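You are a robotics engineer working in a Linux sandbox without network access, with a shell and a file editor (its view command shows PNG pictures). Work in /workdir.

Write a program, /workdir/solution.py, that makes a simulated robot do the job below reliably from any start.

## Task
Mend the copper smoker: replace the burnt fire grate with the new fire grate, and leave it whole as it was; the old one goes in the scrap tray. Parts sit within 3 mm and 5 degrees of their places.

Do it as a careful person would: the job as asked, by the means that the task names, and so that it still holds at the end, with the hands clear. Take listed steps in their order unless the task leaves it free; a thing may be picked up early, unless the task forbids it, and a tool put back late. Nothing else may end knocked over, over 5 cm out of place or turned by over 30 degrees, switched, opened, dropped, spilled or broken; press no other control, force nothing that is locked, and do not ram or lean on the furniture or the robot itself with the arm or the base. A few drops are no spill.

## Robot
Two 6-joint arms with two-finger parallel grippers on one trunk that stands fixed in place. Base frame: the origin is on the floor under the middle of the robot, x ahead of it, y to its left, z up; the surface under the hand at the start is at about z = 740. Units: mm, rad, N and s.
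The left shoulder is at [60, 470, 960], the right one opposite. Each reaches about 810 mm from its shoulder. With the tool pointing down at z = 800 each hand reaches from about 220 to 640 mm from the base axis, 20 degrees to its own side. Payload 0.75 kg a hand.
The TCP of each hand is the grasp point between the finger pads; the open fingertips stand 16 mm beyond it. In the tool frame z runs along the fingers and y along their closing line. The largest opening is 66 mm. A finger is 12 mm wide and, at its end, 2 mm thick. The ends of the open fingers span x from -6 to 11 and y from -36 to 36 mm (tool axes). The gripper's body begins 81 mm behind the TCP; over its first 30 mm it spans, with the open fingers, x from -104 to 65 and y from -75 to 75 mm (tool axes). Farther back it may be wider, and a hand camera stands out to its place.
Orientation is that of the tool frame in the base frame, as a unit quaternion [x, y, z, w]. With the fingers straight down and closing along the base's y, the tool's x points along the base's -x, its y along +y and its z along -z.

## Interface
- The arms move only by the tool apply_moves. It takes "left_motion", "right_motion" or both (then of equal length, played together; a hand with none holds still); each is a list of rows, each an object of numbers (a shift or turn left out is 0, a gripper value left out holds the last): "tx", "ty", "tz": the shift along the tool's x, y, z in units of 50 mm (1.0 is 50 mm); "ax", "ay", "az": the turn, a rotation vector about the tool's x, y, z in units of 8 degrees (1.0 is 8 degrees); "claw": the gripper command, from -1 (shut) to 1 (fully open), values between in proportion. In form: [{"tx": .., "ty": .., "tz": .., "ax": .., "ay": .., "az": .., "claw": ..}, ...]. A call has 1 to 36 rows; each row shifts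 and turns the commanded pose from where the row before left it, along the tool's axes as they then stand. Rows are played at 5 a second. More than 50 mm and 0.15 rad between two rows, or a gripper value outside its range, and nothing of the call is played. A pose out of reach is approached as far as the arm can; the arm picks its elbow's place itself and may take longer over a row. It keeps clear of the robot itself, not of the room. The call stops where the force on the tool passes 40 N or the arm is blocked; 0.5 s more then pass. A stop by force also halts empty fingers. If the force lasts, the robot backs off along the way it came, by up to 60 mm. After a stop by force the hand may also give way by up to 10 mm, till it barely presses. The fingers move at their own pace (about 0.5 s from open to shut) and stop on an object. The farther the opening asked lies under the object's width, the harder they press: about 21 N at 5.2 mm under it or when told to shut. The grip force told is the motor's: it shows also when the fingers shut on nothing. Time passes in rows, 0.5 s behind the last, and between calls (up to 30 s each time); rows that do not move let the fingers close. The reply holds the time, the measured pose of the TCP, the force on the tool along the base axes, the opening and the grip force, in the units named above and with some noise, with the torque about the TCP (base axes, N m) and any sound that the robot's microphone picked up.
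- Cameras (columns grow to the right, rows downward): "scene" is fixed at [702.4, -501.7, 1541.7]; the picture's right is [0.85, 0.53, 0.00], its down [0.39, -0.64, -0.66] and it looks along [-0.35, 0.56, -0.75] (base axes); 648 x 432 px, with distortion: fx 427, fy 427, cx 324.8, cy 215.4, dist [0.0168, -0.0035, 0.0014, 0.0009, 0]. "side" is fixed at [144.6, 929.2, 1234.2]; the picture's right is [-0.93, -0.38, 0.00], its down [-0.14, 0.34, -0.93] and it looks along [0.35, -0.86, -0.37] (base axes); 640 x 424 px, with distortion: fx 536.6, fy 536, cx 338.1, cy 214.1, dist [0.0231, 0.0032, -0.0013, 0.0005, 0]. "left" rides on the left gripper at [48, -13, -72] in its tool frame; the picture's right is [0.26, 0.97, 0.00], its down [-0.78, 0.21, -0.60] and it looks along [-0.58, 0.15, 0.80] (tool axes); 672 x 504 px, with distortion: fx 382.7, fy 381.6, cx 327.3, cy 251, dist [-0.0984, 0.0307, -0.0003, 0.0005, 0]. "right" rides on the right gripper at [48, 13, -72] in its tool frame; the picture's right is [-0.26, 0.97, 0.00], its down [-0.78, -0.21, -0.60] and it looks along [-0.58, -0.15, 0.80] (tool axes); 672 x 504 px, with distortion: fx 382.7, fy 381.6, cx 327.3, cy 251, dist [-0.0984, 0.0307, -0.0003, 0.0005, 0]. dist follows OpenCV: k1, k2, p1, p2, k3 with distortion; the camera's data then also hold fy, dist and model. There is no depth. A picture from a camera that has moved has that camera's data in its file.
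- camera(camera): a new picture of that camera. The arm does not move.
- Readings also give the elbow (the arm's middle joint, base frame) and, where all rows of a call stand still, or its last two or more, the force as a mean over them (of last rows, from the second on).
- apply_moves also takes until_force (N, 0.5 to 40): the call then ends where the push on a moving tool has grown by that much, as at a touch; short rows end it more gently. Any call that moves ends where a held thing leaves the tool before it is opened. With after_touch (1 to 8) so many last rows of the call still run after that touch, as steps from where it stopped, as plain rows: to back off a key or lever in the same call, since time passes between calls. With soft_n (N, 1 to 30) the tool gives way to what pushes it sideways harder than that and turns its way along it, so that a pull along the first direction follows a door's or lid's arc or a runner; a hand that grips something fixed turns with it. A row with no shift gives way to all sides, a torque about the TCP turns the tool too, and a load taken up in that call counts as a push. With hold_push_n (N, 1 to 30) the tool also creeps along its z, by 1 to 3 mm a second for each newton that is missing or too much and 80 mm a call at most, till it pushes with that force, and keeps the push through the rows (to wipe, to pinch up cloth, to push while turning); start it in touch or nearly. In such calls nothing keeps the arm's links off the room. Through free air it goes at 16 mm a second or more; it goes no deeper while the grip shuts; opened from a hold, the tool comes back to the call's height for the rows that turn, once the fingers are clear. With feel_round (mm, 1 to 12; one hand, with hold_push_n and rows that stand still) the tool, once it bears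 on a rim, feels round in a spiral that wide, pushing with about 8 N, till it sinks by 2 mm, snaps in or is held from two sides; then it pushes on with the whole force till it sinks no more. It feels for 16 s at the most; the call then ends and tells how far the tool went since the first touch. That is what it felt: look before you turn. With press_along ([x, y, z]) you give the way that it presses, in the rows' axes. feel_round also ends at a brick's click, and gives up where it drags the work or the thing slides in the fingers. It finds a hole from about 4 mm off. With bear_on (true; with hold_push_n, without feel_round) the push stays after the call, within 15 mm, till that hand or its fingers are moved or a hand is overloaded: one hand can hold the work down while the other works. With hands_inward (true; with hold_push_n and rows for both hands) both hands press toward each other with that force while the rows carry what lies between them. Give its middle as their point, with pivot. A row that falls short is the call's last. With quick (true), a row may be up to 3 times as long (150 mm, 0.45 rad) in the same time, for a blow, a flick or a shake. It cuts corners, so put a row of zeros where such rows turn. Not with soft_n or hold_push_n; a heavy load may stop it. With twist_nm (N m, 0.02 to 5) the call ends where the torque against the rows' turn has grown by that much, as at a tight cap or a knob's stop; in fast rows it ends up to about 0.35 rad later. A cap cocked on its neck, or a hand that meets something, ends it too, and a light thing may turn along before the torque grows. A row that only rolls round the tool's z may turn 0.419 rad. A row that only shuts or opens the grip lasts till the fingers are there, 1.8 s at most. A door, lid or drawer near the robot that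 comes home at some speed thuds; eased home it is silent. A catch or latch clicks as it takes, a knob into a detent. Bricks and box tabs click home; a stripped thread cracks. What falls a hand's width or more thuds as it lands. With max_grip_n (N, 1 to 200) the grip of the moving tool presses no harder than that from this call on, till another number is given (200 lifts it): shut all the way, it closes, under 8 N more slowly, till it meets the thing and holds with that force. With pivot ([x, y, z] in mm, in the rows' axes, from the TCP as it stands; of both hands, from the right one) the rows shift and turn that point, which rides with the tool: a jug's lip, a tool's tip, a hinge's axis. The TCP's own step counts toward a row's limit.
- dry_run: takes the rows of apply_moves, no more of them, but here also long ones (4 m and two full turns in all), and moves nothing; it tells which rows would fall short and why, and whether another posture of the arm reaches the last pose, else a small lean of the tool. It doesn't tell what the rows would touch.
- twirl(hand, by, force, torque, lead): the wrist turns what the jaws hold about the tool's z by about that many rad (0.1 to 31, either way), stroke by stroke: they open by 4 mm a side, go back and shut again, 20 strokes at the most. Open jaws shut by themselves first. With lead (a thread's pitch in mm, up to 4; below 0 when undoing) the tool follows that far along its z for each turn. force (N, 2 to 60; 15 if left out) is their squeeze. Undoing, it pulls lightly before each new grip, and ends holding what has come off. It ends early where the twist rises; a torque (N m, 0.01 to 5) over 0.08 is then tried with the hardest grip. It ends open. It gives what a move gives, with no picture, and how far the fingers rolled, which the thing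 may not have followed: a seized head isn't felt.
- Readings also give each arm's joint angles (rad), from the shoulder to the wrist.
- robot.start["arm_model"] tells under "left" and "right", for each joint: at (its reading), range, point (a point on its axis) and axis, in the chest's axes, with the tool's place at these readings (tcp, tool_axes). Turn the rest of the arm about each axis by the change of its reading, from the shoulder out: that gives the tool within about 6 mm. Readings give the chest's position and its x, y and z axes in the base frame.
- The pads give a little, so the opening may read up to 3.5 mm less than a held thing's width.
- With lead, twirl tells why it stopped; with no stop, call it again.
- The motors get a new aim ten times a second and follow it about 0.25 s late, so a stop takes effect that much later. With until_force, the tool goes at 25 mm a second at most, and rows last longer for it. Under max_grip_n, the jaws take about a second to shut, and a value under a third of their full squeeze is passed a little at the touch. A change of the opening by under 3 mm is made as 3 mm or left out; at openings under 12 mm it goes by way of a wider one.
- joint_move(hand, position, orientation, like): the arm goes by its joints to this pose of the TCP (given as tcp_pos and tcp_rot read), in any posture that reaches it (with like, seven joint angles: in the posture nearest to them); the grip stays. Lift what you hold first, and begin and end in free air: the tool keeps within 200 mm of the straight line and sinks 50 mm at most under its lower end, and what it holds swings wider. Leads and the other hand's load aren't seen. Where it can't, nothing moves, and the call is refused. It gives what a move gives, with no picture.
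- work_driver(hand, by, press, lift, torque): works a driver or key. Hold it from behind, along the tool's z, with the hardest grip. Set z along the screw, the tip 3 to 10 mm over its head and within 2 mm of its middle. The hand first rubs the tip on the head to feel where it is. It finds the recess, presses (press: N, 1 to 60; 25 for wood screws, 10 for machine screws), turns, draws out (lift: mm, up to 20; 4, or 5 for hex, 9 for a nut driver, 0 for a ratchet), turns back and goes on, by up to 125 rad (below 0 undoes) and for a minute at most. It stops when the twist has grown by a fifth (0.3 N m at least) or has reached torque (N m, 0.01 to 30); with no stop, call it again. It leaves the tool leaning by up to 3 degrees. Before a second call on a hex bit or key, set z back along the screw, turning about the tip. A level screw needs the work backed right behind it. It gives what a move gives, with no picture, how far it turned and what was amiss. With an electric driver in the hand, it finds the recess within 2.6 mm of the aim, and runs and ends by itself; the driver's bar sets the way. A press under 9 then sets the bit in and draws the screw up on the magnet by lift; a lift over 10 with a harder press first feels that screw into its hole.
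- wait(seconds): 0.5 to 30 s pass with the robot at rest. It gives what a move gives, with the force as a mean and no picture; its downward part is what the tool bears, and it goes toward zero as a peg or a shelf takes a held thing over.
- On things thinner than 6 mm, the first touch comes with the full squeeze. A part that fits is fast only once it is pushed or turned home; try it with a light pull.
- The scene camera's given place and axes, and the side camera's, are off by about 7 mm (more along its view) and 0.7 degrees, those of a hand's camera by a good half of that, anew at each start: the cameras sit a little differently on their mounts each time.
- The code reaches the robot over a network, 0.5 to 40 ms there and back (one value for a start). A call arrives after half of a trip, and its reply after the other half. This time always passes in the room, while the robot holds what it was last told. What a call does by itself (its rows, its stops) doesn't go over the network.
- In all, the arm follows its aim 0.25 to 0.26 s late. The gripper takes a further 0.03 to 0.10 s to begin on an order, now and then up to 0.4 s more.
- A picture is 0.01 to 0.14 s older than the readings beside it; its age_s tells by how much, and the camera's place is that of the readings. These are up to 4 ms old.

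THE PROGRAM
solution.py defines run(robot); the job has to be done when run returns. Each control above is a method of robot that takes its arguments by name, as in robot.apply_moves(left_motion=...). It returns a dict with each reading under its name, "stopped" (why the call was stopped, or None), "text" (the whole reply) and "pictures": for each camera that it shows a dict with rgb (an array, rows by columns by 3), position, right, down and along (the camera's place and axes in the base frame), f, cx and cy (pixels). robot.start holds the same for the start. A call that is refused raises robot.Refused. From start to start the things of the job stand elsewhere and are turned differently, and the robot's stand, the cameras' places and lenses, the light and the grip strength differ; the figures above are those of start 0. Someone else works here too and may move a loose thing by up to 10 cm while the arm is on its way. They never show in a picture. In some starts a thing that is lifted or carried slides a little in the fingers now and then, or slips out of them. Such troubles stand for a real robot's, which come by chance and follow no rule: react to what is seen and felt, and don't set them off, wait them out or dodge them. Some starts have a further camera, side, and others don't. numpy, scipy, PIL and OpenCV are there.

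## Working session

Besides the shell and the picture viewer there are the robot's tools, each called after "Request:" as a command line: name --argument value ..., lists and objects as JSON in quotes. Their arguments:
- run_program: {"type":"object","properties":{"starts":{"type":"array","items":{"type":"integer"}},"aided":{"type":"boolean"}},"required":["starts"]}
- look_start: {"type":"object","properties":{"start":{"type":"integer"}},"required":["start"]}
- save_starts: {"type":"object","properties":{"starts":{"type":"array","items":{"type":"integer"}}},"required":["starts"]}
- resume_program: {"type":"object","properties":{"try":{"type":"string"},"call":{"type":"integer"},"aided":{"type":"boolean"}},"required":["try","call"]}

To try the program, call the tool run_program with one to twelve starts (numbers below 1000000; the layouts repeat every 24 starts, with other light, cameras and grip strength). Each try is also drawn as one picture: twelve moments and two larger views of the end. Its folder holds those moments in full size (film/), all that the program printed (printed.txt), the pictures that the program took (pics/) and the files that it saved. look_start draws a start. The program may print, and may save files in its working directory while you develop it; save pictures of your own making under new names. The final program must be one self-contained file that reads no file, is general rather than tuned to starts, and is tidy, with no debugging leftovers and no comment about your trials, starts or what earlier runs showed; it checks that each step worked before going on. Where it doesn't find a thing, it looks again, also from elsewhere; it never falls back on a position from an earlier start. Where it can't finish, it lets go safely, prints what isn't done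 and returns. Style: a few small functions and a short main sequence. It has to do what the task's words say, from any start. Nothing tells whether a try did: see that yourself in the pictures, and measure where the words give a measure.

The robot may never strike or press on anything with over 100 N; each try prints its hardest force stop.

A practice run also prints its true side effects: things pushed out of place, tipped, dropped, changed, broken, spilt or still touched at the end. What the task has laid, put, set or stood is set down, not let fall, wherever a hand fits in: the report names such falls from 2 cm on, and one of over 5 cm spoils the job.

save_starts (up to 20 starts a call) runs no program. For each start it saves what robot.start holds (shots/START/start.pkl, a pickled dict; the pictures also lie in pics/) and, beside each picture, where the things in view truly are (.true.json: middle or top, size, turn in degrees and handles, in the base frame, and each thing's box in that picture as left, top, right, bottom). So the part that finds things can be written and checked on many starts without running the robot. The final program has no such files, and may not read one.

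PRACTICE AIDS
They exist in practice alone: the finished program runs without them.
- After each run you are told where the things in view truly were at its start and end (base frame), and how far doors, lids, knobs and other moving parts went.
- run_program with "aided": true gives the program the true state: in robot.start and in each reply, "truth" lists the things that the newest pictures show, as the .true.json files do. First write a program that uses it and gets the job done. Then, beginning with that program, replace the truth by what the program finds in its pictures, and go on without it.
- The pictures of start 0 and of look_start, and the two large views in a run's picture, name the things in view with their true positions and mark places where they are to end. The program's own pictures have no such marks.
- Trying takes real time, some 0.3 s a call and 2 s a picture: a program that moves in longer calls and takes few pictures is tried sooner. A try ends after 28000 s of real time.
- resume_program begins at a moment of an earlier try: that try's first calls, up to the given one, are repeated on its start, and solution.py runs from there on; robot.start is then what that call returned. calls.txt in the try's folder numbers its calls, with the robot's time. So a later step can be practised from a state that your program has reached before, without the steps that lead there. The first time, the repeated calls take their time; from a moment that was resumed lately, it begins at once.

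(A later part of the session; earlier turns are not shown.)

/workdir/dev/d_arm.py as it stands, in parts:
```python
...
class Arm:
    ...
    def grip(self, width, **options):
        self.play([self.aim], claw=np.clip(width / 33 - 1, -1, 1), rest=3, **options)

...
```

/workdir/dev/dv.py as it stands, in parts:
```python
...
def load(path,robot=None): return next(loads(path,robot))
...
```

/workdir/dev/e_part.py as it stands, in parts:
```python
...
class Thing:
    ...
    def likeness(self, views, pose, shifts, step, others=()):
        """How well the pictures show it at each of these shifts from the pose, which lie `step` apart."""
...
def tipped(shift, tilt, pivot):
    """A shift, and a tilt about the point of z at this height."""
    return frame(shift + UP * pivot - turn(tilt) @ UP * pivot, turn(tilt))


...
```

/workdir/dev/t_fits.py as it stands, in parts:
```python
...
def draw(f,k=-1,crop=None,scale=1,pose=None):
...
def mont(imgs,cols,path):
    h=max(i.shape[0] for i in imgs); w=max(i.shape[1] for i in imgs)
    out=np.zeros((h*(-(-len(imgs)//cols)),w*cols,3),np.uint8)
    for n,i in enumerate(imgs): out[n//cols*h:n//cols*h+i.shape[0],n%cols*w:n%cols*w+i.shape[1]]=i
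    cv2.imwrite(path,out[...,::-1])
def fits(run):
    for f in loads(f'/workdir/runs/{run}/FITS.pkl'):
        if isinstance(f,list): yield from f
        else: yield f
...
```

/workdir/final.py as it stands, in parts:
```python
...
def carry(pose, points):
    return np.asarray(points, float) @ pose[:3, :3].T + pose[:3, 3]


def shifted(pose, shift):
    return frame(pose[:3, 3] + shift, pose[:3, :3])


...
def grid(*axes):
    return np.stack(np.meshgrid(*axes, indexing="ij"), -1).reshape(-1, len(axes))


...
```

```bash
cd /workdir; cat dev/d_arm.py dev/xl.py dev/dv.py dev/sol_run.py
```

```text
from c_cal import *


# ---------------------------------------------------------------- arms

LOG = []  #dbg
STRETCHED = 0.42
WRIST = (0, 0, -200)
STIFFNESS = np.array([50, 130, 200, 10, 40, 10]) * 1000.0


class Trouble(Exception):
    """A step that did not work."""


class Impasse(Trouble):
    """A step that there seems to be no way to do."""


def between(a, b, share):
    return nudged(a, gap(b, a) * share)


def eased(*steps):
    """Shares of a way, for rows that begin and end gently and are at most one of these steps long."""
    count = int(max(steps) * 1.3) + 1
    even = np.arange(1, count + 1) / count
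    return even - 0.3 * np.sin(2 * np.pi * even) / (2 * np.pi)


class Friction:
    """How far each joint trails its aim when it runs either way; learnt as the arm moves."""

    def __init__(self):
        self.state = np.radians([[0, 0.22], [-1.0, 0.9], [-0.22, 0.4], [0, 0.18], [0, 0.35], [0, 0.25]])
        self.cover = np.array([np.diag(np.square([w, w]) * 0.2) for w in self.state[:, 1]])

    @property
    def band(self):
        return self.state[:, 0] + np.array([[-1], [1]]) * self.state[:, 1]

    def learn(self, lag, way, travel):
        for j, (_, width) in enumerate(self.state):
            self.cover[j] += np.diag([0.06, 0.02]) * width ** 2 * (0.1 + travel)
            if way[j]:
                row = np.array([1, way[j]])
                gain = self.cover[j] @ row / (row @ self.cover[j] @ row + 0.0015 ** 2)
                self.state[j] += gain * np.clip(lag[j] - row @ self.state[j], -0.01, 0.01)
                self.cover[j] -= np.outer(gain, row @ self.cover[j])
        self.state[:, 1] = np.maximum(self.state[:, 1], 0.001)


class Arm:
    """One arm, moved in true coordinates. It tracks the joint angles last commanded, `aim`.

    `load` is the thing that it carries with the grip `pinch`, and `hold` that thing's pose in the tool's axes."""
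    load, pinch, hold, heard = None, None, None, ""

    def __init__(self, robot, side):
        self.robot, self.side, self.sign = robot, side, 1 if side == "left" else -1
        start = robot.start
        self.chain = Chain(start["arm_model"][side], frame(start["chest position"], np.transpose(start["chest axes"])))
        self.note(start)
        self.mount = np.linalg.inv(self.reading) @ camera_pose(start["pictures"][side])
        self.build, self.friction = Build(self.chain, self.mount), Friction()
        self.anchor()

    def note(self, reply):
        self.reply = reply
        q = np.array(reply[self.side + "_joint angles"])[JOINTS]
        self.reading = frame(reply[self.side + "_tcp_pos"], self.chain.forward(q)[0][:3, :3])
        exact = self.chain.inverse(self.reading, q)
        self.q = q if exact is None else exact
        self.width = reply[self.side + "_gripper_width"]
        self.force = np.array(reply[self.side + "_ft_force"])
        self.heard += str(reply.get("heard") or "")
        if self.load:
            self.load.pose = self.pose @ self.hold
            if self.width < 0.3 * self.pinch.width or "left the tool" in str(reply["stopped"]):
                lost, self.load, self.aim = self.load, None, self.q
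                print('SLIP', lost.name, lost.place.round(), reply['clock'])  #dbg
                raise Trouble(f"the {lost.name} slipped out of the fingers")

    @property
    def pose(self):
        return self.build.tool(self.q)

    def anchor(self):
        """Commands a known pose, so that rows can be counted from it. Needs free air."""
        self.aim = self.q + self.friction.state[:, 0]
        pose = self.chain.forward(self.aim)[0]
        self.note(self.robot.joint_move(hand=self.side, position=pose[:3, 3].tolist(), like=np.insert(self.aim, 2, 0).tolist(),
                                        orientation=Rotation.from_matrix(pose[:3, :3]).as_quat().tolist()))

    def joints_for(self, pose, near=None, bend=STRETCHED):
        """The readings at which the tool truly has this pose; None if it is out of reach."""
        if np.linalg.norm(carry(pose, WRIST) - self.chain.shoulder) > 620:
            return None
        q = self.q if near is None else near
        true = self.chain.inverse(shifted(pose, -UP * self.build.error[14]), q)
        if true is None:
            return None
        q = true - self.build.offsets(true, self.build.error)
        return q if self.allows(q, bend) else None

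    def allows(self, q, bend):
        """Whether these joint angles keep off the joints' ends, and off a straight elbow or wrist."""
        return (np.abs(q - self.chain.range.mean(1)) < np.ptp(self.chain.range, axis=1) / 2 - 0.06).all() and q[2] > bend and q[4] > 0.15

    def posture(self, pose):
        """The same, in the arm's usual posture, however it stands now."""
        return self.joints_for(pose, np.array([-self.sign * self.bearing(pose[:3, 3]), 0.4, 1.4, 0, 1.2, 0]))

    def reaches(self, pose):
        return self.posture(pose) is not None

    def play(self, aims, claw=None, rest=1, **options):
        """Sends joint aims as rows."""
        aims = list(aims) + [aims[-1]] * rest
        q0 = self.q  #dbg
        for first in range(0, len(aims), 36):
            poses = [self.chain.forward(q)[0] for q in [self.aim] + aims[first:first + 36]]
            steps = [np.linalg.inv(a) @ b for a, b in zip(poses, poses[1:])]
            rows = [dict(zip(("tx", "ty", "tz", "ax", "ay", "az"),
                             np.r_[s[:3, 3] / 50, np.degrees(turn_of(s[:3, :3])) / 8].round(6).tolist())) for s in steps]
            if claw is not None:
                rows[0]["claw"] = float(claw)
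            self.note(self.robot.apply_moves(**{self.side + "_motion": rows}, **options))
            if self.reply["stopped"]:
                self.aim = self.q
                raise Trouble(f"the {self.side} arm was {self.reply['stopped'].split(';')[0]}")
            self.aim = aims[first:first + 36][-1]
        LOG.append((self.side, q0, np.array(aims), self.q, self.force, self.width, self.friction.band, self.reply[self.side + '_ft_torque']))  #dbg

    def line(self, poses, step):
        """Joint angles along straight lines through the poses; None if they leave the arm's reach."""
        path = [self.q]
        for a, b in zip([self.pose, *poses], poses):
            for share in eased(np.linalg.norm(gap(b, a)[:3]) / step, np.linalg.norm(gap(b, a)[3:]) / 0.08):
                path.append(self.joints_for(between(a, b, share), path[-1], min(0.3, self.q[2] - 0.05)))
                if path[-1] is None:
                    return None
        return path[1:]

    def follow(self, path, free=True, **options):
        """Runs through these joint angles, with aims that lead by what friction holds back."""
        before, aims, lag, run = self.q, [], self.aim - self.q, np.zeros(6)
        for q, change in zip(path, np.diff([before, *path], axis=0)):
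            lag = np.clip(lag + 10 * change, *self.friction.band)
            run = np.where(run * change > 0, run, 0) + change
            aims.append(q + lag)
        self.play(aims, **options)
        if free:
            self.friction.learn(self.aim - self.q, np.sign(run) * (np.abs(run) > 0.008), np.abs(self.q - before)[1:3].sum())

    def go(self, *poses, step=25, **options):
        path = self.line(poses, step)
        if path is None:
            raise Trouble(f"the {self.side} arm cannot reach {poses[-1][:3, 3].round()}")
        self.follow(path, **options)

    def settle(self, pose, point=(0, 0, 0), within=1.0, tries=4):
        """Creeps till a point that rides with the tool is where this pose puts it."""
        goal = self.joints_for(pose)
        for _ in range(tries):
            miss = carry(pose, point) - carry(self.pose, point)
            if np.linalg.norm(miss * [1, 1, 0.5]) < within:
                break
            short, lag, band = goal - self.q, self.aim - self.q, self.friction.band
            edge = np.where(short > 0, np.maximum(band[1] - 0.001, lag), np.minimum(band[0] + 0.001, lag))
            self.play([np.where(np.abs(short) > 0.001, goal + edge, self.aim)])

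    def bear(self, pose, force):
        """Pulls up or presses down at this pose, by aiming as far past it as the soft joints give under that force."""
        q = self.joints_for(pose, bend=0.3)
        if q is None:
            raise Trouble(f"the {self.side} arm cannot reach {pose[:3, 3].round()}")
        give = self.chain.forward(q)[1][2] * force / STIFFNESS
        self.play([q + np.where(give > 0, *self.friction.band[::-1]) + give], rest=2)

    def grip(self, width, **options):
        self.play([self.aim], claw=np.clip(width / 33 - 1, -1, 1), rest=3, **options)

    def look(self):
        picture = self.robot.camera(camera=self.side)["pictures"][self.side]
        return self.view_of(picture, self.q, self.width)

    def view_of(self, picture, near, width):
        q = self.chain.inverse(camera_pose(picture) @ np.linalg.inv(self.mount), near)
        q = near if q is None else q
        view = View(picture, self.build.camera(q))
        view.build, view.q, view.tool = self.build, q, self.build.tool(q)
        finger_shadow(view, view.tool, width)
        return view

    def bearing(self, point):
        x, y = np.asarray(point)[:2] - self.chain.shoulder[:2]
        return np.arctan2(y, x)

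    def around(self, reach, bearing, height, heading=0, lean=0, roll=0):
        """A pose given from the shoulder, in mm and degrees; bearing and heading count toward the other arm."""
        bearing, heading, lean, roll = np.radians([-self.sign * bearing, -self.sign * (bearing + heading), lean, self.sign * roll])
        place = self.chain.shoulder[:2] + reach * np.array([np.cos(bearing), np.sin(bearing)])
        return frame([*place, height], hand_axes(heading, lean) @ turn([roll, 0, 0]))

    @property
    def home(self):
        return self.around(300, 12, 1090)


SURVEY = [(290, -8, 1075, -15, -22, 0), (370, 4, 1060, 15, -2, 8), (330, 22, 1070, -35, -16, 0), (370, 30, 1050, 45, -14, 14),
          (320, 50, 1080, -30, -22, -10), (420, 55, 1045, -50, -6, 12), (400, 62, 1040, 5, -20, -14), (470, 45, 1060, 30, 0, 0),
          (440, 35, 1050, -25, -8, 0), (300, 40, 1045, 15, -4, 10), (390, 22, 1090, 75, -8, -12), (310, 45, 1130, -5, -18, 0)]
RISES = (0, 25, -12)


def survey(arms, rise=0):
    """Looks over the table with both hands and learns from the pictures how the arms truly are."""
    views = []
    for arm, other in (arms, arms[::-1]):
        other.go(other.home)
        shots = []
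        for place in SURVEY:
            arm.go(shifted(arm.around(*place), UP * rise), step=30, rest=2)
            shots.append((arm.robot.camera(camera=arm.side)["pictures"][arm.side], arm.q, arm.reading))
        mounts = np.array([np.linalg.inv(reading) @ camera_pose(picture) for picture, _, reading in shots]).mean(0)
        arm.mount = frame(mounts[:3, 3], mounts[:3, :3])
        arm.build.seat = camera_seat([picture for picture, _, _ in shots], arm.mount)
        views += [arm.view_of(picture, q, arm.width) for picture, q, _ in shots]
    return views, calibrate(views, [arm.build for arm in arms])
"""experiments with lying parts"""
from i_main import *
from dv import *
def upgrade(b):
    if np.ndim(b.bellows)==0: b.bellows=frame(b.body.place,turn(UP*b.bellows))
    th=make_things()
    for x,y in zip(th,b.things): x.pose,x.site,x.tries=y.pose,y.site,y.tries
    b.things=th; b.body,b.old,b.new,*b.layers=th
    b.misses=getattr(b,'misses',0); b.searches=getattr(b,'searches',0)
    return b
def go_on(robot,path,first=True,steps=None):
    import traceback,h_job
    robot,(b,_)=resume(robot,path); upgrade(b)
    for a in b.arms: a.robot=robot; a.note(robot.start)
    try:
        if first:
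            for t in b.things:
                if t.site is None: t.site='lost'
            recover(b,False)
        if steps:
            for _ in range(steps):
                step=b.next_step(); dv.step(b); stand_up(b,step[0]) if step[1]=='upright' else carry_on(b,*step)
        else: mend(b); clear_hands(b); report(b)
    except Exception: print(traceback.format_exc()[-700:])
def scan(b):
    V=[]
    for arm,other in (b.arms,b.arms[::-1]):
        rest(b,other); rest(b,arm)
        for place in SURVEY:
            arm.go(arm.around(*place),step=30,rest=2); V.append(arm.look())
    rest(b,arm)
    return V
def topple(b,thing,place,yaw,arm):
    for a in b.arms:
        if a is not arm: rest(b,a)
    b.busy=arm; place=np.r_[place,TABLE]
    take(b,arm,thing,b.lean(arm,thing,[thing.place,place],EASES[1]))
    d=np.array([np.cos(yaw),np.sin(yaw),0]); edge=place+d*thing.radius+UP*3
    for ang in (1.0,0.9,0.8):
      for h in arm.bearing(place)+np.radians([0,30,-30,60,-60,90,-90,130,-130]):
        p=hand_for(arm.hold,place,h,TABLE+3)
        arc=[frame(edge,turn(np.cross(UP,d)*a))@frame(-edge)@p for a in np.linspace(0,ang,5)]
        if all(arm.reaches(x) for x in arc) and carry(arc[-1],hand_hull(arm))[:,2].min()>TABLE+10: break
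      else: continue
      break
    else: print('no way'); return set_down(b,arm,place)
    travel(b,arm,shifted(p,UP*45),step=18); arm.go(p,step=8); arm.go(*arc[1:],step=12); print('hold before',arm.width)
    arm.load=None; arm.grip(66 if not thing.grip.aside else 40)
    arm.go(shifted(arm.pose,-arm.pose[:3,2]*35),shifted(arm.pose,-arm.pose[:3,2]*35+UP*90),step=15,free=False); arm.anchor()
    thing.site='lost'; thing.pose=frame(place+d*100)
    rest(b,arm)
"""dev harness: counting/logging robot proxy, checkpoints"""
import pickle, os, time, sys
import numpy as np
np.set_printoptions(suppress=True,linewidth=200,precision=2)
class Proxy:
    def __init__(s,robot,n=0):
        s.r=robot; s.n=n; s.start=robot.start; s.Refused=robot.Refused; s.truth={}; s.upd(robot.start); s.last=None
    def upd(s,r):
        for t in r.get('truth') or []:
            if 'centre' in t: s.truth[t['name']]=t
    def __getattr__(s,name):
        f=getattr(s.r,name)
        def g(**k):
            r=f(**k)
            if name!='dry_run': s.n+=1
            s.upd(r); s.last=r
            extra={a:b for a,b in r.items() if not a.startswith(('left','right','chest','text','clock','pictures','truth','stopped','taken','stops so far'))}
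            if r.get('stopped') or set(extra)-{'heard'} or extra.get('heard') not in (None,'pop','snap') or 'short' in r['text']: print('  !!',s.n,r.get('stopped'),extra,[l for l in r['text'].split('\n') if 'short' in l])
            return r
        return g
class P(pickle.Pickler):
    def persistent_id(s,o): return 'robot' if isinstance(o,Proxy) else None
import b_see,cv2,glob
def _get(v):
    d={**v.__dict__,'free':np.packbits(v.free>.5),'codes':None}
    if 'file' in d: d['rgb']=None
    return d
def _set(v,d):
    v.__dict__.update(d); v.__dict__.pop('slopes',None)
    if v.rgb is None: v.rgb=np.ascontiguousarray(cv2.imread(v.file)[...,::-1])
    v.free=np.float32(v.free if v.free.ndim==2 else np.unpackbits(v.free)[:v.rgb[...,0].size].reshape(v.rgb.shape[:2]))
def _copy(v):
    c=object.__new__(b_see.View); c.__dict__.update(v.__dict__); return c
b_see.View.__getstate__,b_see.View.__setstate__,b_see.View.__copy__=_get,_set,_copy
def dump(o,path,mode='wb'):
    with open(path,mode) as f: P(f).dump(o)
def loads(path,robot=None):
    with open(path,'rb') as f:
        while f.peek(1):
            u=pickle.Unpickler(f); u.persistent_load=lambda i:robot; yield u.load()
def load(path,robot=None): return next(loads(path,robot))
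def checkpoint(robot,state):
    dump((robot.n,robot.truth,state),f'ck{robot.n}.pkl'); print('CHECKPOINT',os.getcwd(),robot.n)
def resume(robot,path):
    robot=Proxy(robot); robot.n,robot.truth,state=load(path,robot); return robot,state
def st(arm,tag='',goal=None):
    from a_kin import gap,turn_of
    p=arm.pose
    print(arm.robot.n,tag,arm.side,p[:3,3].round(1),'' if goal is None else gap(p,goal)*[1,1,1,57.3,57.3,57.3],'F',arm.force,'w',arm.width,arm.reply[arm.side+'_grasp_force'],'t',arm.reply['clock'])
NAMES={'bur':'burnt fire grate','new':'new fire grate','lin':'fire liner','fue':'fuel cartridge','spa':'spark screen','fun':'smoker funnel top','smo':'copper smoker'}
LINES=[]
def true_foot(robot,key):
    t=[v for k,v in robot.truth.items() if NAMES[key].split()[-1] in k and (key not in('bur','new') or key in k) and (key!='smo' or 'copper' in k)]
    if not t: return None
    t=t[0]; c=np.array(t['centre'],float); c[2]=t['foot_top_z'][0]
    if key=='smo': a=np.radians(t['yaw']); c[:2]-=33.5*np.array([np.cos(a),np.sin(a)])
    return c,t['tilt']
FITS=[]
def say(tag,thing,pose=None,share=None,ref=None,arm=None,views=None,others=()):
    import copy
    if views:
        for v in views:
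            if not hasattr(v,'file') and os.path.isdir('pics'):
                name=os.path.abspath(max(glob.glob('pics/*.png'),key=lambda s:int(s[5:].split('_')[0])))
                im=cv2.imread(name)
                if im is not None and np.array_equal(im[...,::-1],v.rgb): v.file=name
        dump((tag,thing,pose,share,list(views),list(others),len(LINES)+1),'FITS.pkl','ab')
    k=thing.name[:3]; s=f'{tag} {k}'
    f=lambda v:' '.join(f'{x:.1f}' for x in v)
    if pose is not None:
        ref=thing.pose if ref is None else ref
        s+=f' @{f(pose[:3,3])} d({f(pose[:3,3]-ref[:3,3])}) t({f(np.degrees(pose[:2,2]))}) {share:.2f}'
    if arm is not None:
        s+=f' F({f(arm.force)}) n{arm.robot.n} {arm.heard}'
        if tag[:5] in('TRUTH','FOUND') and hasattr(arm.robot,'truth'): s+=' true '+' body '.join(str(None) if t is None else f'{f(t[0])} t{t[1]}' for t in (true_foot(arm.robot,k),true_foot(arm.robot,'smo')))+f' me {f(thing.place)}'
    LINES.append(s)
    with open('log.txt','a') as o: o.write(s+'\n')
def step(b):
    r=b.arms[0].robot
    if hasattr(r,'truth'): dump((r.n,r.truth,(b,0)),f'ck{r.n}.pkl'); say(f'CK {r.n}',b.body)
import sys; sys.path.insert(0,'/workdir/dev')
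import i_main, d_arm
from dv import *
import traceback
def run(robot):
    robot=Proxy(robot); survey=i_main.survey
    def logged(*a):
        r=survey(*a); dump((*r,robot.truth),'survey2.pkl'); return r
    i_main.survey=logged
    try: i_main.run(robot)
    except Exception: print(traceback.format_exc()[-500:])
    dump(d_arm.LOG,'LOG.pkl')
```

```bash
cd /workdir; cat runs/059_start62/log.txt | head -90 | cut -c1-170; cat /tmp/f.py; cat dev/t_fits.py; cat dev/b_see.py
```

```text
CK 530 smo
RAISE left [368. 231. 808.] [ 0.58 -0.27 -0.77] False fun
lying fun @384.6 273.8 801.9 d(1.0 0.7 -0.2) t(45.5 -23.6) 0.63
lying fun @385.3 273.9 802.1 d(0.7 0.1 0.3) t(46.2 -22.7) 0.55
grip fun @386.6 273.5 802.0 d(1.3 -0.5 -0.1) t(46.4 -22.6) 2.20 F(-3.8 1.2 2.4) n540 
TRUTH lying fun F(0.5 -0.2 -6.1) n547  true 381.0 363.0 696.0 t118 body 397.9 106.3 740.0 t0 me 338.3 383.6 803.3
CK 547 smo
RAISE left [434. 361. 763.] [-0.4   0.09 -0.91] True fun
lying fun @331.3 366.3 803.3 d(-6.9 -17.3 0.1) t(51.0 -2.3) 0.69
lying fun @330.2 368.2 803.3 d(-1.1 1.8 -0.0) t(50.8 -2.9) 0.42
grip fun @330.7 368.2 803.4 d(0.4 0.0 0.1) t(50.9 -2.9) 24.40 F(-2.7 0.4 -0.1) n557 
hold fun @345.6 397.6 790.5 d(7.4 10.8 5.8) t(-1.9 -2.2) 0.37 F(-2.3 6.0 3.3) n561 
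low fun @339.7 386.7 777.6 d(-0.3 -1.3 -2.1) t(0.0 0.4) 24.40 F(-1.4 4.1 -2.5) n562 
low fun @339.5 385.1 746.4 d(-0.5 -2.9 -1.6) t(0.2 0.7) 24.40 F(-2.7 4.5 4.0) n563 
low fun @340.5 386.2 745.0 d(0.5 -1.8 5.0) t(-0.5 -0.4) 24.40 F(-5.8 0.1 17.0) n564 
hold fun @338.1 387.5 751.9 d(-0.2 -0.5 -0.3) t(-0.1 -0.5) 0.43 F(3.7 -4.3 -10.7) n566 
low fun @339.8 387.1 747.8 d(-0.2 -0.9 -0.2) t(-0.2 0.2) 24.40 F(0.5 -2.2 2.1) n567 
low fun @339.2 388.3 744.3 d(-0.8 0.3 4.3) t(-0.1 -0.7) 24.40 F(-8.1 1.0 18.2) n568 
hold fun @336.8 389.5 751.8 d(0.0 -0.0 -0.3) t(0.4 -1.0) 0.39 F(3.2 -3.3 -9.9) n570 
low fun @338.8 387.9 748.2 d(-1.2 -0.1 0.2) t(0.2 0.0) 24.40 F(-0.9 -0.8 -0.8) n571 
low fun @338.7 388.3 744.2 d(-1.3 0.3 4.2) t(0.0 -0.4) 24.40 F(-7.0 2.0 15.4) n572 
MISHAP the funnel top does not come down smo
hold fun @335.5 390.9 781.1 d(0.2 0.2 -0.2) t(0.5 -1.0) 0.40 F(0.1 1.7 0.3) n577 
hold fun @336.5 389.9 782.3 d(-0.1 -0.1 -0.1) t(0.5 -0.5) 0.42 F(2.7 -6.0 -8.4) n579 
low fun @339.4 387.8 772.4 d(-0.6 -0.2 0.7) t(-0.0 -0.2) 24.40 F(-3.3 4.6 4.1) n580 
low fun @339.9 387.7 748.4 d(-0.1 -0.3 0.4) t(0.1 -0.1) 24.40 F(-3.2 3.6 3.6) n581 
low fun @339.2 388.3 743.7 d(-0.8 0.3 3.7) t(0.0 -0.4) 24.40 F(-4.9 3.1 13.6) n582 
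rec fun @333.3 379.4 740.0 d(-5.9 -8.9 0.0) t(-0.0 0.1) 0.76
FOUND table fun F(-7.1 1.3 -2.8) n587  true 332.0 378.0 740.0 t0 body 397.9 106.3 740.0 t0 me 333.3 379.4 740.0
CK 587 smo
PLAN left 0 [399. 108. 848.] fun
rec fun @333.4 379.4 738.5 d(0.1 0.0 -1.5) t(-0.0 0.1) 0.78
rec fun @332.8 379.2 740.1 d(-0.6 -0.2 1.6) t(0.0 0.2) 0.69
grip fun @332.8 379.7 739.9 d(-0.0 0.5 -0.2) t(0.0 0.2) 23.80 F(0.9 0.5 6.9) n594 
hold fun @334.0 379.7 771.9 d(4.1 -1.6 -11.4) t(-2.6 0.9) 0.25 F(0.1 1.5 -7.6) n597 
hold fun @287.3 72.8 917.1 d(1.3 -4.0 -12.0) t(-1.0 2.6) 0.22 F(-4.9 9.3 -5.0) n600 
rec smo @398.8 108.3 740.0 d(-0.4 -0.0 -0.0) t(-0.0 0.0) 0.40
WIDE smo @398.3 108.1 740.0 d(-0.8 -0.1 -0.0) t(0.0 -0.0) 0.40
hold fun @284.1 160.0 915.2 d(0.5 -3.0 -12.6) t(-0.5 1.8) 0.22 F(6.5 -10.5 2.8) n602 
rec smo @394.0 109.7 740.0 d(-5.1 1.4 -0.0) t(-0.0 -0.0) 0.03
WIDE smo @498.4 153.1 740.0 d(99.3 44.8 -0.0) t(0.0 -0.0) 0.20
hold fun @314.5 30.3 919.3 d(1.0 -2.5 -11.8) t(-0.9 2.1) 0.22 F(-9.5 16.0 -8.6) n604 
rec smo @399.1 108.1 740.0 d(-0.1 -0.2 -0.0) t(0.0 0.0) 0.50
WIDE smo @399.1 108.1 740.0 d(-0.1 -0.2 -0.0) t(0.0 0.0) 0.50
MISHAP the funnel top slipped out of the fingers smo
rec fun @394.0 107.3 850.3 d(2.1 4.1 2.3) t(-0.0 0.0) 0.25
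WIDE fun @398.8 108.4 847.6 d(6.9 5.2 -0.4) t(0.0 -0.0) 0.31
rec fun @389.9 106.5 849.2 d(-2.0 3.3 1.2) t(-0.0 -0.0) 0.25
WIDE fun @386.6 126.5 845.6 d(-5.3 23.4 -2.4) t(-0.0 -0.0) 0.34
rec fun @393.4 103.0 843.9 d(1.5 -0.2 -4.1) t(0.0 0.0) 0.35
WIDE fun @400.3 114.2 850.5 d(8.4 11.0 2.5) t(-0.0 -0.0) 0.45
 + smo @402.4 123.1 740.0 d(-5.0 4.0 -0.0) t(-0.0 -0.0) 0.13
FOUND askew fun F(-12.7 7.7 -8.8) n614  true 321.0 -20.0 695.0 t118 body 397.9 106.3 740.0 t0 me 400.3 114.2 850.5
CK 614 smo
PLAN left 0 [407. 119. 848.] fun
rec fun @398.8 108.2 845.8 d(-1.4 -6.0 -4.8) t(0.0 -0.0) 0.29
WIDE fun @406.0 111.5 843.5 d(5.7 -2.7 -7.0) t(-0.0 -0.0) 0.26
rec fun @403.1 116.4 845.4 d(2.8 2.2 -5.1) t(-0.0 -0.0) 0.24
WIDE fun @387.7 126.7 843.7 d(-12.5 12.5 -6.8) t(-0.0 0.0) 0.35
rec fun @400.3 113.3 843.7 d(0.0 -0.9 -6.8) t(0.0 0.0) 0.44
WIDE fun @403.6 126.4 845.3 d(3.4 12.2 -5.2) t(-0.0 0.0) 0.56
 + smo @415.4 128.9 740.0 d(4.6 -2.4 -0.0) t(0.0 0.0) 0.17
rec fun @400.5 126.4 845.7 d(-3.2 0.0 0.4) t(0.0 0.0) 0.18
MISHAP the funnel top is no longer under the hand smo
CK 624 smo
PLAN left 0 [411. 131. 848.] fun
rec fun @397.3 125.6 849.4 d(-6.4 -0.8 4.2) t(-0.0 -0.0) 0.24
WIDE fun @398.7 108.2 847.2 d(-4.9 -18.2 1.9) t(0.0 0.0) 0.25
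rec fun @397.6 125.8 848.0 d(-6.1 -0.6 2.7) t(-0.0 -0.0) 0.28
WIDE fun @387.5 128.9 844.1 d(-16.1 2.5 -1.2) t(0.0 0.0) 0.34
rec fun @404.0 130.7 850.6 d(0.4 4.4 5.3) t(-0.0 0.0) 0.49
WIDE fun @404.0 130.7 850.6 d(0.4 4.4 5.3) t(-0.0 0.0) 0.49
 + smo @409.4 140.1 740.0 d(-1.8 4.4 -0.0) t(0.0 0.0) 0.19
rec fun @399.1 135.2 850.3 d(-4.9 4.4 -0.3) t(0.0 0.0) 0.19
MISHAP the funnel top is no longer under the hand smo
CK 634 smo
PLAN left 0 [411. 136. 848.] fun
rec fun @398.1 125.1 848.0 d(-5.9 -5.6 -2.5) t(-0.0 0.0) 0.25
WIDE fun @398.7 108.2 847.4 d(-5.3 -22.6 -3.2) t(0.0 -0.0) 0.27
rec fun @397.6 125.7 848.1 d(-6.4 -5.1 -2.4) t(-0.0 -0.0) 0.29
WIDE fun @386.2 131.0 847.3 d(-17.8 0.3 -3.3) t(-0.0 -0.0) 0.35
rec fun @403.3 127.8 843.8 d(-0.7 -2.9 -6.8) t(-0.0 0.0) 0.52
WIDE fun @403.3 127.8 843.8 d(-0.7 -2.9 -6.8) t(-0.0 0.0) 0.52
 + smo @410.9 137.2 740.0 d(0.4 4.5 -0.0) t(0.0 0.0) 0.16
rec fun @400.9 126.1 847.6 d(-2.4 -1.7 3.8) t(0.0 0.0) 0.19
MISHAP the funnel top is no longer under the hand smo
CK 644 smo
PLAN left 0 [410. 133. 848.] fun
rec fun @397.6 124.3 845.5 d(-5.7 -3.6 1.7) t(-0.0 0.0) 0.24
WIDE fun @398.7 107.5 843.8 d(-4.6 -20.3 0.0) t(0.0 -0.0) 0.26
from t_fits import *
import sys
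F=list(fits(sys.argv[1])); ks=eval(sys.argv[2]); mont([draw(F[k],scale=0.62) for k in ks if k<len(F)],3,'/workdir/v/a.png')
import sys; sys.path.insert(0,'/workdir/dev')
from h_job import *
from dv import *
def draw(f,k=-1,crop=None,scale=1,pose=None):
    tag,thing,p,share,views,others,line=f
    p=p if pose is None else pose
    v=views[k]; img=v.rgb.copy()
    pts,tan=thing.edges(p,v.eye,others,4)
    px=v.pixels(carry(p,pts)) if len(pts) else np.zeros((0,2))
    if crop:
        c=v.pixels(carry(p,[[0,0,thing.height*0.7]]))[0]; x0=int(np.clip(c[0]-crop/2,0,img.shape[1]-crop)); y0=int(np.clip(c[1]-crop/2,0,max(img.shape[0]-crop,0)))
        img=img[y0:y0+crop,x0:x0+crop]
    else: x0=y0=0
    img=cv2.resize(img,None,fx=scale,fy=scale,interpolation=cv2.INTER_CUBIC)
    fr=sample(v.free,px) if len(px) else []
    for (x,y),q in zip(px,fr):
        if abs(x)<5000 and abs(y)<5000: cv2.circle(img,(int(round((x-x0+.5)*scale-.5)),int(round((y-y0+.5)*scale-.5))),1,(0,255,0) if q>.9 else (255,0,0),-1)
    cv2.putText(img,f'{line} {tag} {thing.name[:5]} {share:.2f}',(4,16),0,0.55,(255,255,0),2)
    return img
def mont(imgs,cols,path):
    h=max(i.shape[0] for i in imgs); w=max(i.shape[1] for i in imgs)
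    out=np.zeros((h*(-(-len(imgs)//cols)),w*cols,3),np.uint8)
    for n,i in enumerate(imgs): out[n//cols*h:n//cols*h+i.shape[0],n%cols*w:n%cols*w+i.shape[1]]=i
    cv2.imwrite(path,out[...,::-1])
def fits(run):
    for f in loads(f'/workdir/runs/{run}/FITS.pkl'):
        if isinstance(f,list): yield from f
        else: yield f
def draw2(f,thing,p,k=-1,crop=260,scale=2.5):
    tag,th,_,share,views,others,line=f
    v=views[k]; img=v.rgb.copy()
    pts,tan=thing.edges(p,v.eye,others,3)
    found,ac,w=v.edges(carry(p,pts),tan@p[:3,:3].T,2,thing.copper); px=v.pixels(carry(p,pts)); m=((found-px)*ac).sum(1)
    c=px[sample(v.free,px)>.9].mean(0); x0=int(np.clip(c[0]-crop/2,0,img.shape[1]-crop)); y0=int(np.clip(c[1]-crop/2,0,max(img.shape[0]-crop,0)))
    img=np.uint8(255*(img[y0:y0+crop,x0:x0+crop]/255)**0.7)
    img=cv2.resize(img,None,fx=scale,fy=scale,interpolation=cv2.INTER_CUBIC)
    for (x,y),q,ww,mm in zip(px,sample(v.free,px),w,m):
        if q>.9: cv2.circle(img,(int(round((x-x0+.5)*scale-.5)),int(round((y-y0+.5)*scale-.5))),1,(0,255,0) if ww>.5 and abs(mm)<1 else (255,0,255) if ww>.5 else (255,255,0),-1)
    cv2.putText(img,f'{line} {tag} {thing.name[:5]}',(4,16),0,0.55,(255,255,0),2)
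    return img
from functools import lru_cache
from a_kin import *


# ---------------------------------------------------------------- pictures

def camera_pose(picture):
    return frame(picture["position"], np.transpose([picture["right"], picture["down"], picture["along"]]))


def sample(image, pixels):
    """The image's values at these pixels; zero outside it."""
    flat = np.zeros((-(-pixels[..., 0].size // 1024) * 1024, 2), np.float32)
    flat[:pixels[..., 0].size] = pixels.reshape(-1, 2)
    values = cv2.remap(image, flat.reshape(-1, 1024, 2), None, cv2.INTER_LINEAR)
    return values.reshape((len(flat),) + image.shape[2:])[:pixels[..., 0].size].reshape(pixels.shape[:-1] + image.shape[2:])


class View:
    """A picture with its lens and the pose of its camera."""

    def __init__(self, picture, pose):
        self.rgb, self.pose = picture["rgb"], pose
        self.focal = np.array([picture["f"], picture.get("fy", picture["f"])])
        self.middle = np.array([picture["cx"], picture["cy"]])
        self.dist = np.array(picture.get("dist", np.zeros(5)), float)
        self.free = np.ones(self.rgb.shape[:2], np.float32)

    @property
    def eye(self):
        return self.pose[:3, 3]

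    def flat(self, pixels):
        """Pixels as undistorted directions (x, y, 1) in the camera's axes."""
        bent = (np.reshape(pixels, (-1, 1, 2)) - self.middle) / self.focal
        xy = cv2.undistortPointsIter(bent, np.eye(3), self.dist, None, None, (3, 20, 1e-8))
        return np.c_[xy[:, 0], np.ones(len(xy))]

    def pixels(self, points):
        local = (points - self.eye) @ self.pose[:3, :3]
        x, y = np.moveaxis(np.clip(local[..., :2] / np.maximum(local[..., 2:], 1e-3), -2, 2), -1, 0)
        k1, k2, p1, p2, k3 = self.dist
        r = x * x + y * y
        gain = 1 + r * (k1 + r * (k2 + r * k3))
        bent = [x * gain + 2 * p1 * x * y + p2 * (r + 2 * x * x), y * gain + 2 * p2 * x * y + p1 * (r + 2 * y * y)]
        return np.stack(bent, -1) * self.focal + self.middle

    def outline(self, points, tangents):
        """Pixels of points on an edge, and the directions across the edge there."""
        pixels = self.pixels(points)
        return pixels, unit(self.pixels(points + 0.1 * tangents) - pixels)[..., ::-1] * [-1, 1]

    @lru_cache(maxsize=14)
    def slopes(self, blur):
        """The gradients of the blurred picture's logarithm and of its redness, in thousandths."""
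        colour = np.float32(self.rgb)
        soft = cv2.GaussianBlur(np.dstack([np.log(colour + 10), (colour[..., 0] - colour[..., 2]) / (0.7 * colour.mean())]), (0, 0), blur)
        return [np.int16(cv2.Sobel(soft, -1, *d, scale=blur * 300).round()) for d in ((1, 0), (0, 1))]

    def contrast(self, pixels, across, blur, copper):
        """How steeply the colour changes at these pixels in these directions; with `copper`, how steeply it turns redder."""
        gx, gy = (sample(g, pixels) for g in self.slopes(blur))
        slope = (gx * across[..., :1] + gy * across[..., 1:]) / 1000
        return np.maximum(slope[..., 3], 0) if copper else np.linalg.norm(slope[..., :3], axis=-1)

    def evidence(self, points, tangents, blur, copper=False):
        """From 0 to 1: how well the picture shows an edge at each of these points."""
        pixels, across = self.outline(points, tangents)
        sharp = self.contrast(pixels, across, blur, copper) - 1.5 * self.contrast(pixels, across[..., ::-1] * [-1, 1], blur, copper)
        free = sample(self.free, pixels)
        return np.clip(sharp / 0.15, 0, 1) * free, free

    def edges(self, points, tangents, reach, copper):
        """For each point: the pixel of the best edge within reach, the direction across it and a weight."""
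        pixels, across = self.outline(points, tangents)
        steps = np.arange(-reach, reach + 0.1, 0.5)
        line = pixels[:, None] + steps[:, None] * across[:, None]
        power = self.contrast(line, across[:, None], 1.0, copper)
        peak = (power[:, 1:-1] >= power[:, :-2]) & (power[:, 1:-1] > power[:, 2:])
        merit = np.sqrt(power[:, 1:-1]) * peak * np.exp(-(steps[1:-1] / reach) ** 2)
        n, k = np.arange(len(pixels)), merit.argmax(1) + 1
        before, top, after = power[n, k - 1], power[n, k], power[n, k + 1]
        shift = steps[k] + np.clip(0.25 * (before - after) / (before - 2 * top + after - 1e-9), -0.25, 0.25)
        aligned = top > 1.5 * self.contrast(line[n, k], across[:, ::-1] * [-1, 1], 1.0, copper)
        weight = np.clip(top / 0.08 - 0.4, 0, 1) * peak[n, k - 1] * aligned * (sample(self.free, line).min(1) > 0.9)
        return pixels + shift[:, None] * across, across, weight


def fit_edges(views, edges_of, state, spread, reaches, copper=False):
    """Bends `state` till the edges that edges_of(view, state) predicts lie on those of the pictures.

    edges_of gives points and tangents in the thing's own axes, and a function from a state to the thing's pose.
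    Returns the state and the share of the visible edge points that were met."""
    start, state = np.array(state, float), np.array(state, float)
    for reach in reaches:
        misses, slopes, weights, visible, due = [], [], [], 0, 30
        for view in views:
            points, tangents, pose_of = edges_of(view, state)
            if not len(points):
                continue
            pose = pose_of(state)
            found, across, weight = view.edges(carry(pose, points), tangents @ pose[:3, :3].T, reach, copper)
            here = view.pixels(carry(pose, points))
            visible, due = visible + (sample(view.free, here) > 0.9).sum(), max(due, 0.5 * len(points))
            misses.append(((found - here) * across).sum(1))
            slopes.append(np.transpose([((view.pixels(carry(pose_of(state + d), points)) - here) * across).sum(1) / d.sum()
                                        for d in np.diag(np.multiply(spread, 1e-3))]))
            weights.append(weight)
        if not misses:
            return state, 0.0
        miss, slope, weight = np.concatenate(misses), np.vstack(slopes), np.concatenate(weights)
        step = np.zeros_like(state)
        for scale in (reach, reach / 2, reach / 3, reach / 4):
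            trust = weight / (1 + ((miss - slope @ step) / scale) ** 2) ** 2 * 0.5
            step = np.linalg.solve(slope.T @ (slope * trust[:, None]) + np.diag(np.power(spread, -2.0)),
                                   slope.T @ (miss * trust) + (start - state) / np.square(spread))
        state = state + step
    return state, (weight * (np.abs(miss - slope @ step) < 1.0)).sum() / max(visible, due)


def grid(*axes):
    return np.stack(np.meshgrid(*axes, indexing="ij"), -1).reshape(-1, len(axes))


def finger_edges():
    """Points and tangents along the outline of the open fingers, in the tool's axes."""
    lines = [((0.7, 33, 16), (7.5, 33, 16), 12), ((-1.7, 33.2, 13.5), (-16.5, 37.2, -29), 24), ((9.7, 36.6, 13), (15.3, 47.7, -14), 24)]
    points = np.vstack([np.linspace(a, b, n) for a, b, n in lines])
    tangents = np.vstack([np.tile(unit(np.subtract(b, a)), (n, 1)) for a, b, n in lines])
    return np.vstack([points, points * [1, -1, 1]]), np.vstack([tangents, tangents * [1, -1, 1]])


def camera_seat(pictures, mount):
    """Where the hand's camera truly sits, from the open fingers in its pictures."""
    view = View({**pictures[0], "rgb": np.median([p["rgb"] for p in pictures], axis=0)}, mount)
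    points, tangents = finger_edges()
    shifts = grid(np.arange(-12, 13, 1.5), np.arange(-12, 13, 1.5), np.arange(-14, 15, 2.0))
    shift = shifts[view.evidence(points + shifts[:, None], tangents, 3.0)[0].sum(1).argmax()]
    state, _ = fit_edges([view], lambda v, s: (points, tangents, lambda s: nudged(np.eye(4), s)),
                         np.r_[shift, 0, 0, 0], [5, 5, 5, 0.003, 0.003, 0.003], (8, 5, 3, 2))
    return np.linalg.inv(nudged(np.eye(4), state)) @ mount


def finger_shadow(view, tool, width):
    """Marks the part of a hand camera's picture that the fingers hide."""
    shape = np.array([(-2, -1, 17.5), (10.5, -1, 17.5), (10.5, 3.5, 17.5), (-2, 3.5, 17.5), (-26, 4, -52), (25, -1, -52),
                      (22, 22, -28), (-18, 22, -28), (25, 45, -52), (-26, 45, -52)])
    ends = np.vstack([np.linspace(a, b, 9) for a in shape for b in shape])
    for side in (-1, 1):
        pixels = view.pixels(carry(tool, (ends + [0, width / 2, 0]) * [1, side, 1]))
        cv2.fillConvexPoly(view.free, cv2.convexHull(np.int32(pixels)), 0)
```

```bash
cd /workdir; ./py /tmp/f.py 059_start62 "[4,5,6,11,12,13,16,19,24]"; ./py - <<'E'
from t_fits import *
for i,f in enumerate(list(fits('059_start62'))[:30]): print(i,f[0],f[1].name,round(f[3],2),f[6])
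E
```

```text
0 lying funnel top 0.63 3
1 lying funnel top 0.55 4
2 lying funnel top 0.69 9
3 lying funnel top 0.42 10
4 hold funnel top 0.37 12
5 hold funnel top 0.43 16
6 hold funnel top 0.39 19
7 hold funnel top 0.4 23
8 hold funnel top 0.42 24
9 rec funnel top 0.76 28
10 rec funnel top 0.78 32
11 rec funnel top 0.69 33
12 hold funnel top 0.25 35
13 hold funnel top 0.22 36
14 rec smoker's body 0.4 37
15 WIDE smoker's body 0.4 38
16 hold funnel top 0.22 39
17 rec smoker's body 0.03 40
18 WIDE smoker's body 0.2 41
19 hold funnel top 0.22 42
20 rec smoker's body 0.5 43
21 WIDE smoker's body 0.5 44
22 rec funnel top 0.25 46
23 WIDE funnel top 0.31 47
24 rec funnel top 0.25 48
25 WIDE funnel top 0.34 49
26 rec funnel top 0.35 50
27 WIDE funnel top 0.45 51
28  + smoker's body 0.13 52
29 rec funnel top 0.29 56
```

View /workdir/v/a.png

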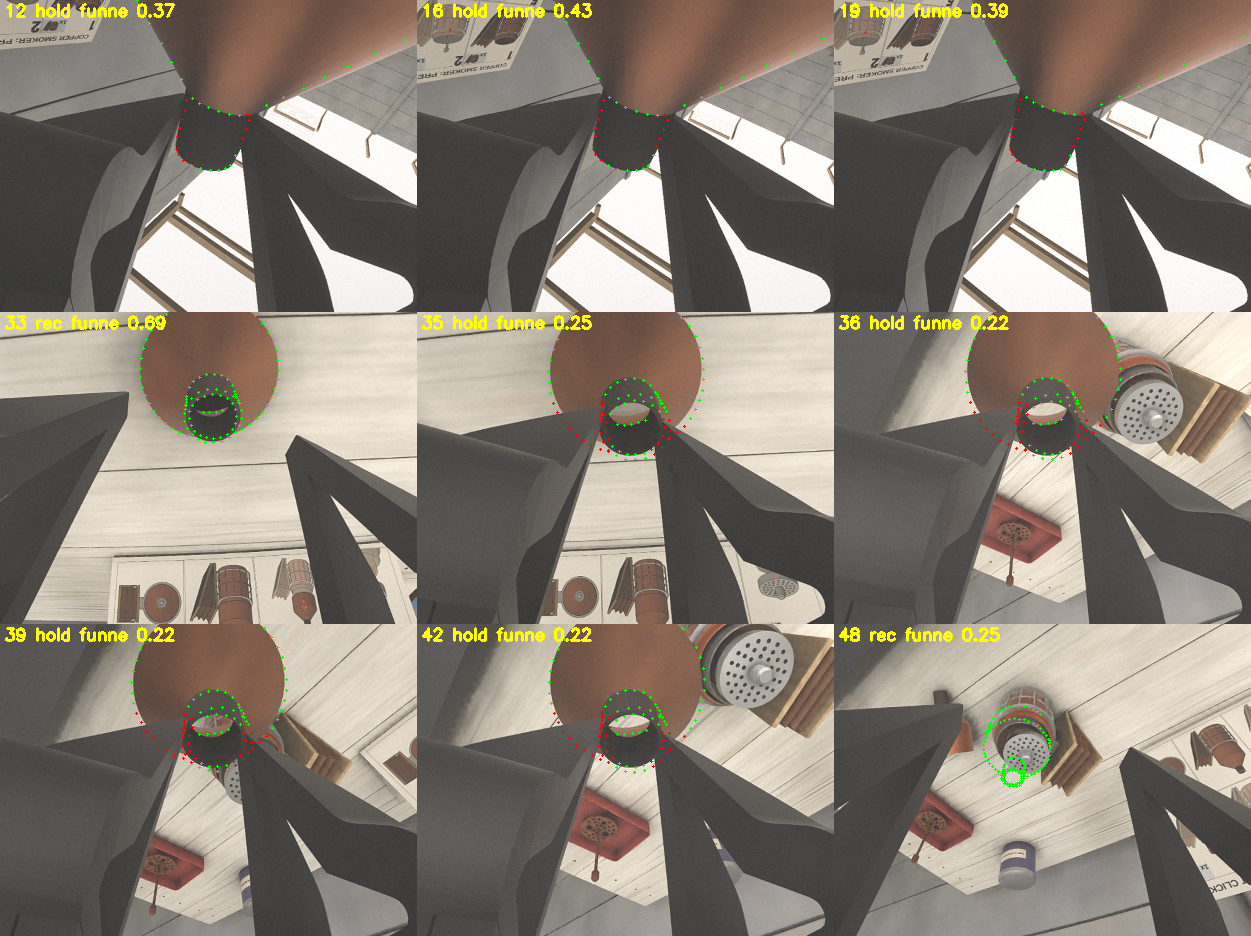

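```bash
cd /workdir; cat > /tmp/h.py <<'E'
from t_fits import *
import time
F=list(fits('059_start62'))
b=load('/workdir/runs/059_start62/ck587.pkl')[2][0]
ims=[]
for k in (12,13,16,19):
    tag,thing,p,share,views,others,line=F[k]; v=views[0]
    ref=thing.pose
    t=time.time()
    shifts = grid(np.arange(-12, 12.1, 1.5), [0], np.arange(-21, 6.1, 1.5)) @ ref[:3, :3].T
    swung = [ref @ tipped(0, [0, swing, 0], thing.grip.height) for swing in np.arange(-0.2, 0.201, 0.02)]
    sc=np.array([thing.likeness([v], pose, shifts, 1.5, others) for pose in swung])
    order=np.argsort(-sc.ravel())[:400:40]
    res=[]
    for o in order:
        i,j=np.unravel_index(o,sc.shape)
        q,s=thing.fit([v],shifted(swung[i],shifts[j]),[1.5,1,1.5,.015,.015],others,thing.grip.height)
        d=np.linalg.inv(ref)@q
        res.append((s,q))
        print(k,round(sc[i,j],2),round(s,2),carry(d,UP*thing.grip.height)-UP*thing.grip.height,np.degrees(d[:2,2]))
    print(time.time()-t)
    ims.append(draw(F[k],pose=max(res,key=lambda r:r[0])[1],crop=330,scale=2))
mont(ims,2,'/workdir/v/a.png')
E
./py /tmp/h.py
```

```text
12 0.64 0.57 [  0.74  -0.49 -19.  ] [ 0.25 -0.02]
12 0.5 0.55 [ -0.36  -0.94 -16.86] [-1.1   0.13]
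12 0.46 0.28 [  1.54  -0.34 -19.67] [-2.29  0.04]
12 0.43 0.26 [  1.93  -0.25 -19.92] [-3.49 -0.15]
12 0.41 0.15 [ -0.06   0.13 -18.05] [5.72 0.01]
12 0.39 0.17 [  1.61   0.11 -16.38] [-4.49 -0.03]
12 0.37 0.23 [  4.07  -0.02 -19.72] [-2.7  0. ]
12 0.36 0.32 [ -3.01  -0.51 -16.72] [-3.45  0.5 ]
12 0.35 0.13 [  0.53  -0.32 -16.06] [ 9.1  -0.03]
12 0.34 0.4 [  5.08  -0.31 -16.38] [4.38 0.75]
0.4877026081085205
13 0.6 0.63 [  0.83  -0.77 -17.86] [0.14 0.36]
13 0.46 0.36 [  0.47  -0.62 -15.6 ] [0.49 0.35]
13 0.41 0.54 [  2.13  -0.23 -16.45] [0.94 0.75]
13 0.38 0.27 [  1.42  -0.75 -16.2 ] [ 6.98 -0.05]
13 0.37 0.21 [  1.57   0.1  -15.92] [-3.82  0.19]
13 0.34 0.29 [  0.64  -1.03 -14.34] [3.65 0.01]
13 0.33 0.21 [  2.41   0.08 -17.12] [ 5.74 -0.03]
13 0.32 0.33 [  5.6   -0.5  -16.05] [4.14 0.5 ]
13 0.31 0.24 [  1.84  -0.43 -17.1 ] [11.3  -0.17]
13 0.3 0.21 [ -0.09  -0.3  -19.55] [ 5.65 -0.59]
0.42052364349365234
16 0.53 0.58 [  0.82  -0.8  -18.11] [0.19 0.36]
16 0.43 0.19 [  1.78  -0.19 -18.61] [4.66 0.32]
16 0.39 0.31 [  1.58  -0.24 -15.09] [1.16 0.47]
16 0.35 0.17 [  3.17   0.46 -19.26] [6.93 0.23]
16 0.33 0.16 [  0.04  -0.08 -10.49] [-0.85  0.06]
16 0.32 0.21 [ -2.92  -0.32 -13.83] [-3.05  0.11]
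16 0.3 0.17 [  4.16  -0.13 -19.62] [-1.38  0.04]
16 0.29 0.17 [  2.19  -0.73 -18.07] [11.32 -0.18]
16 0.29 0.11 [  5.6   -0.22 -13.73] [2.43 0.17]
16 0.28 0.17 [ -0.06  -0.32 -20.5 ] [6.74 0.01]
0.35706543922424316
19 0.56 0.59 [  0.91  -1.04 -17.68] [0.17 0.1 ]
19 0.45 0.26 [  2.87   0.3  -20.86] [4.04 0.09]
19 0.41 0.22 [  1.53  -0.17 -13.52] [-0.92 -0.04]
19 0.38 0.15 [ -1.16  -0.23 -13.46] [0.12 0.21]
19 0.36 0.22 [ -1.44   0.14 -12.04] [-3.5   0.31]
19 0.34 0.18 [  2.    -0.08 -20.27] [11.41 -0.15]
19 0.33 0.24 [ -2.29  -0.34 -12.51] [-2.53  0.07]
19 0.32 0.24 [ -0.05  -0.15 -10.67] [ 0.01 -0.11]
19 0.32 0.14 [ 7.57  0.03 -7.65] [4.68 0.13]
19 0.31 0.26 [  2.45  -0.26 -13.4 ] [1.84 0.38]
0.5591168403625488
```

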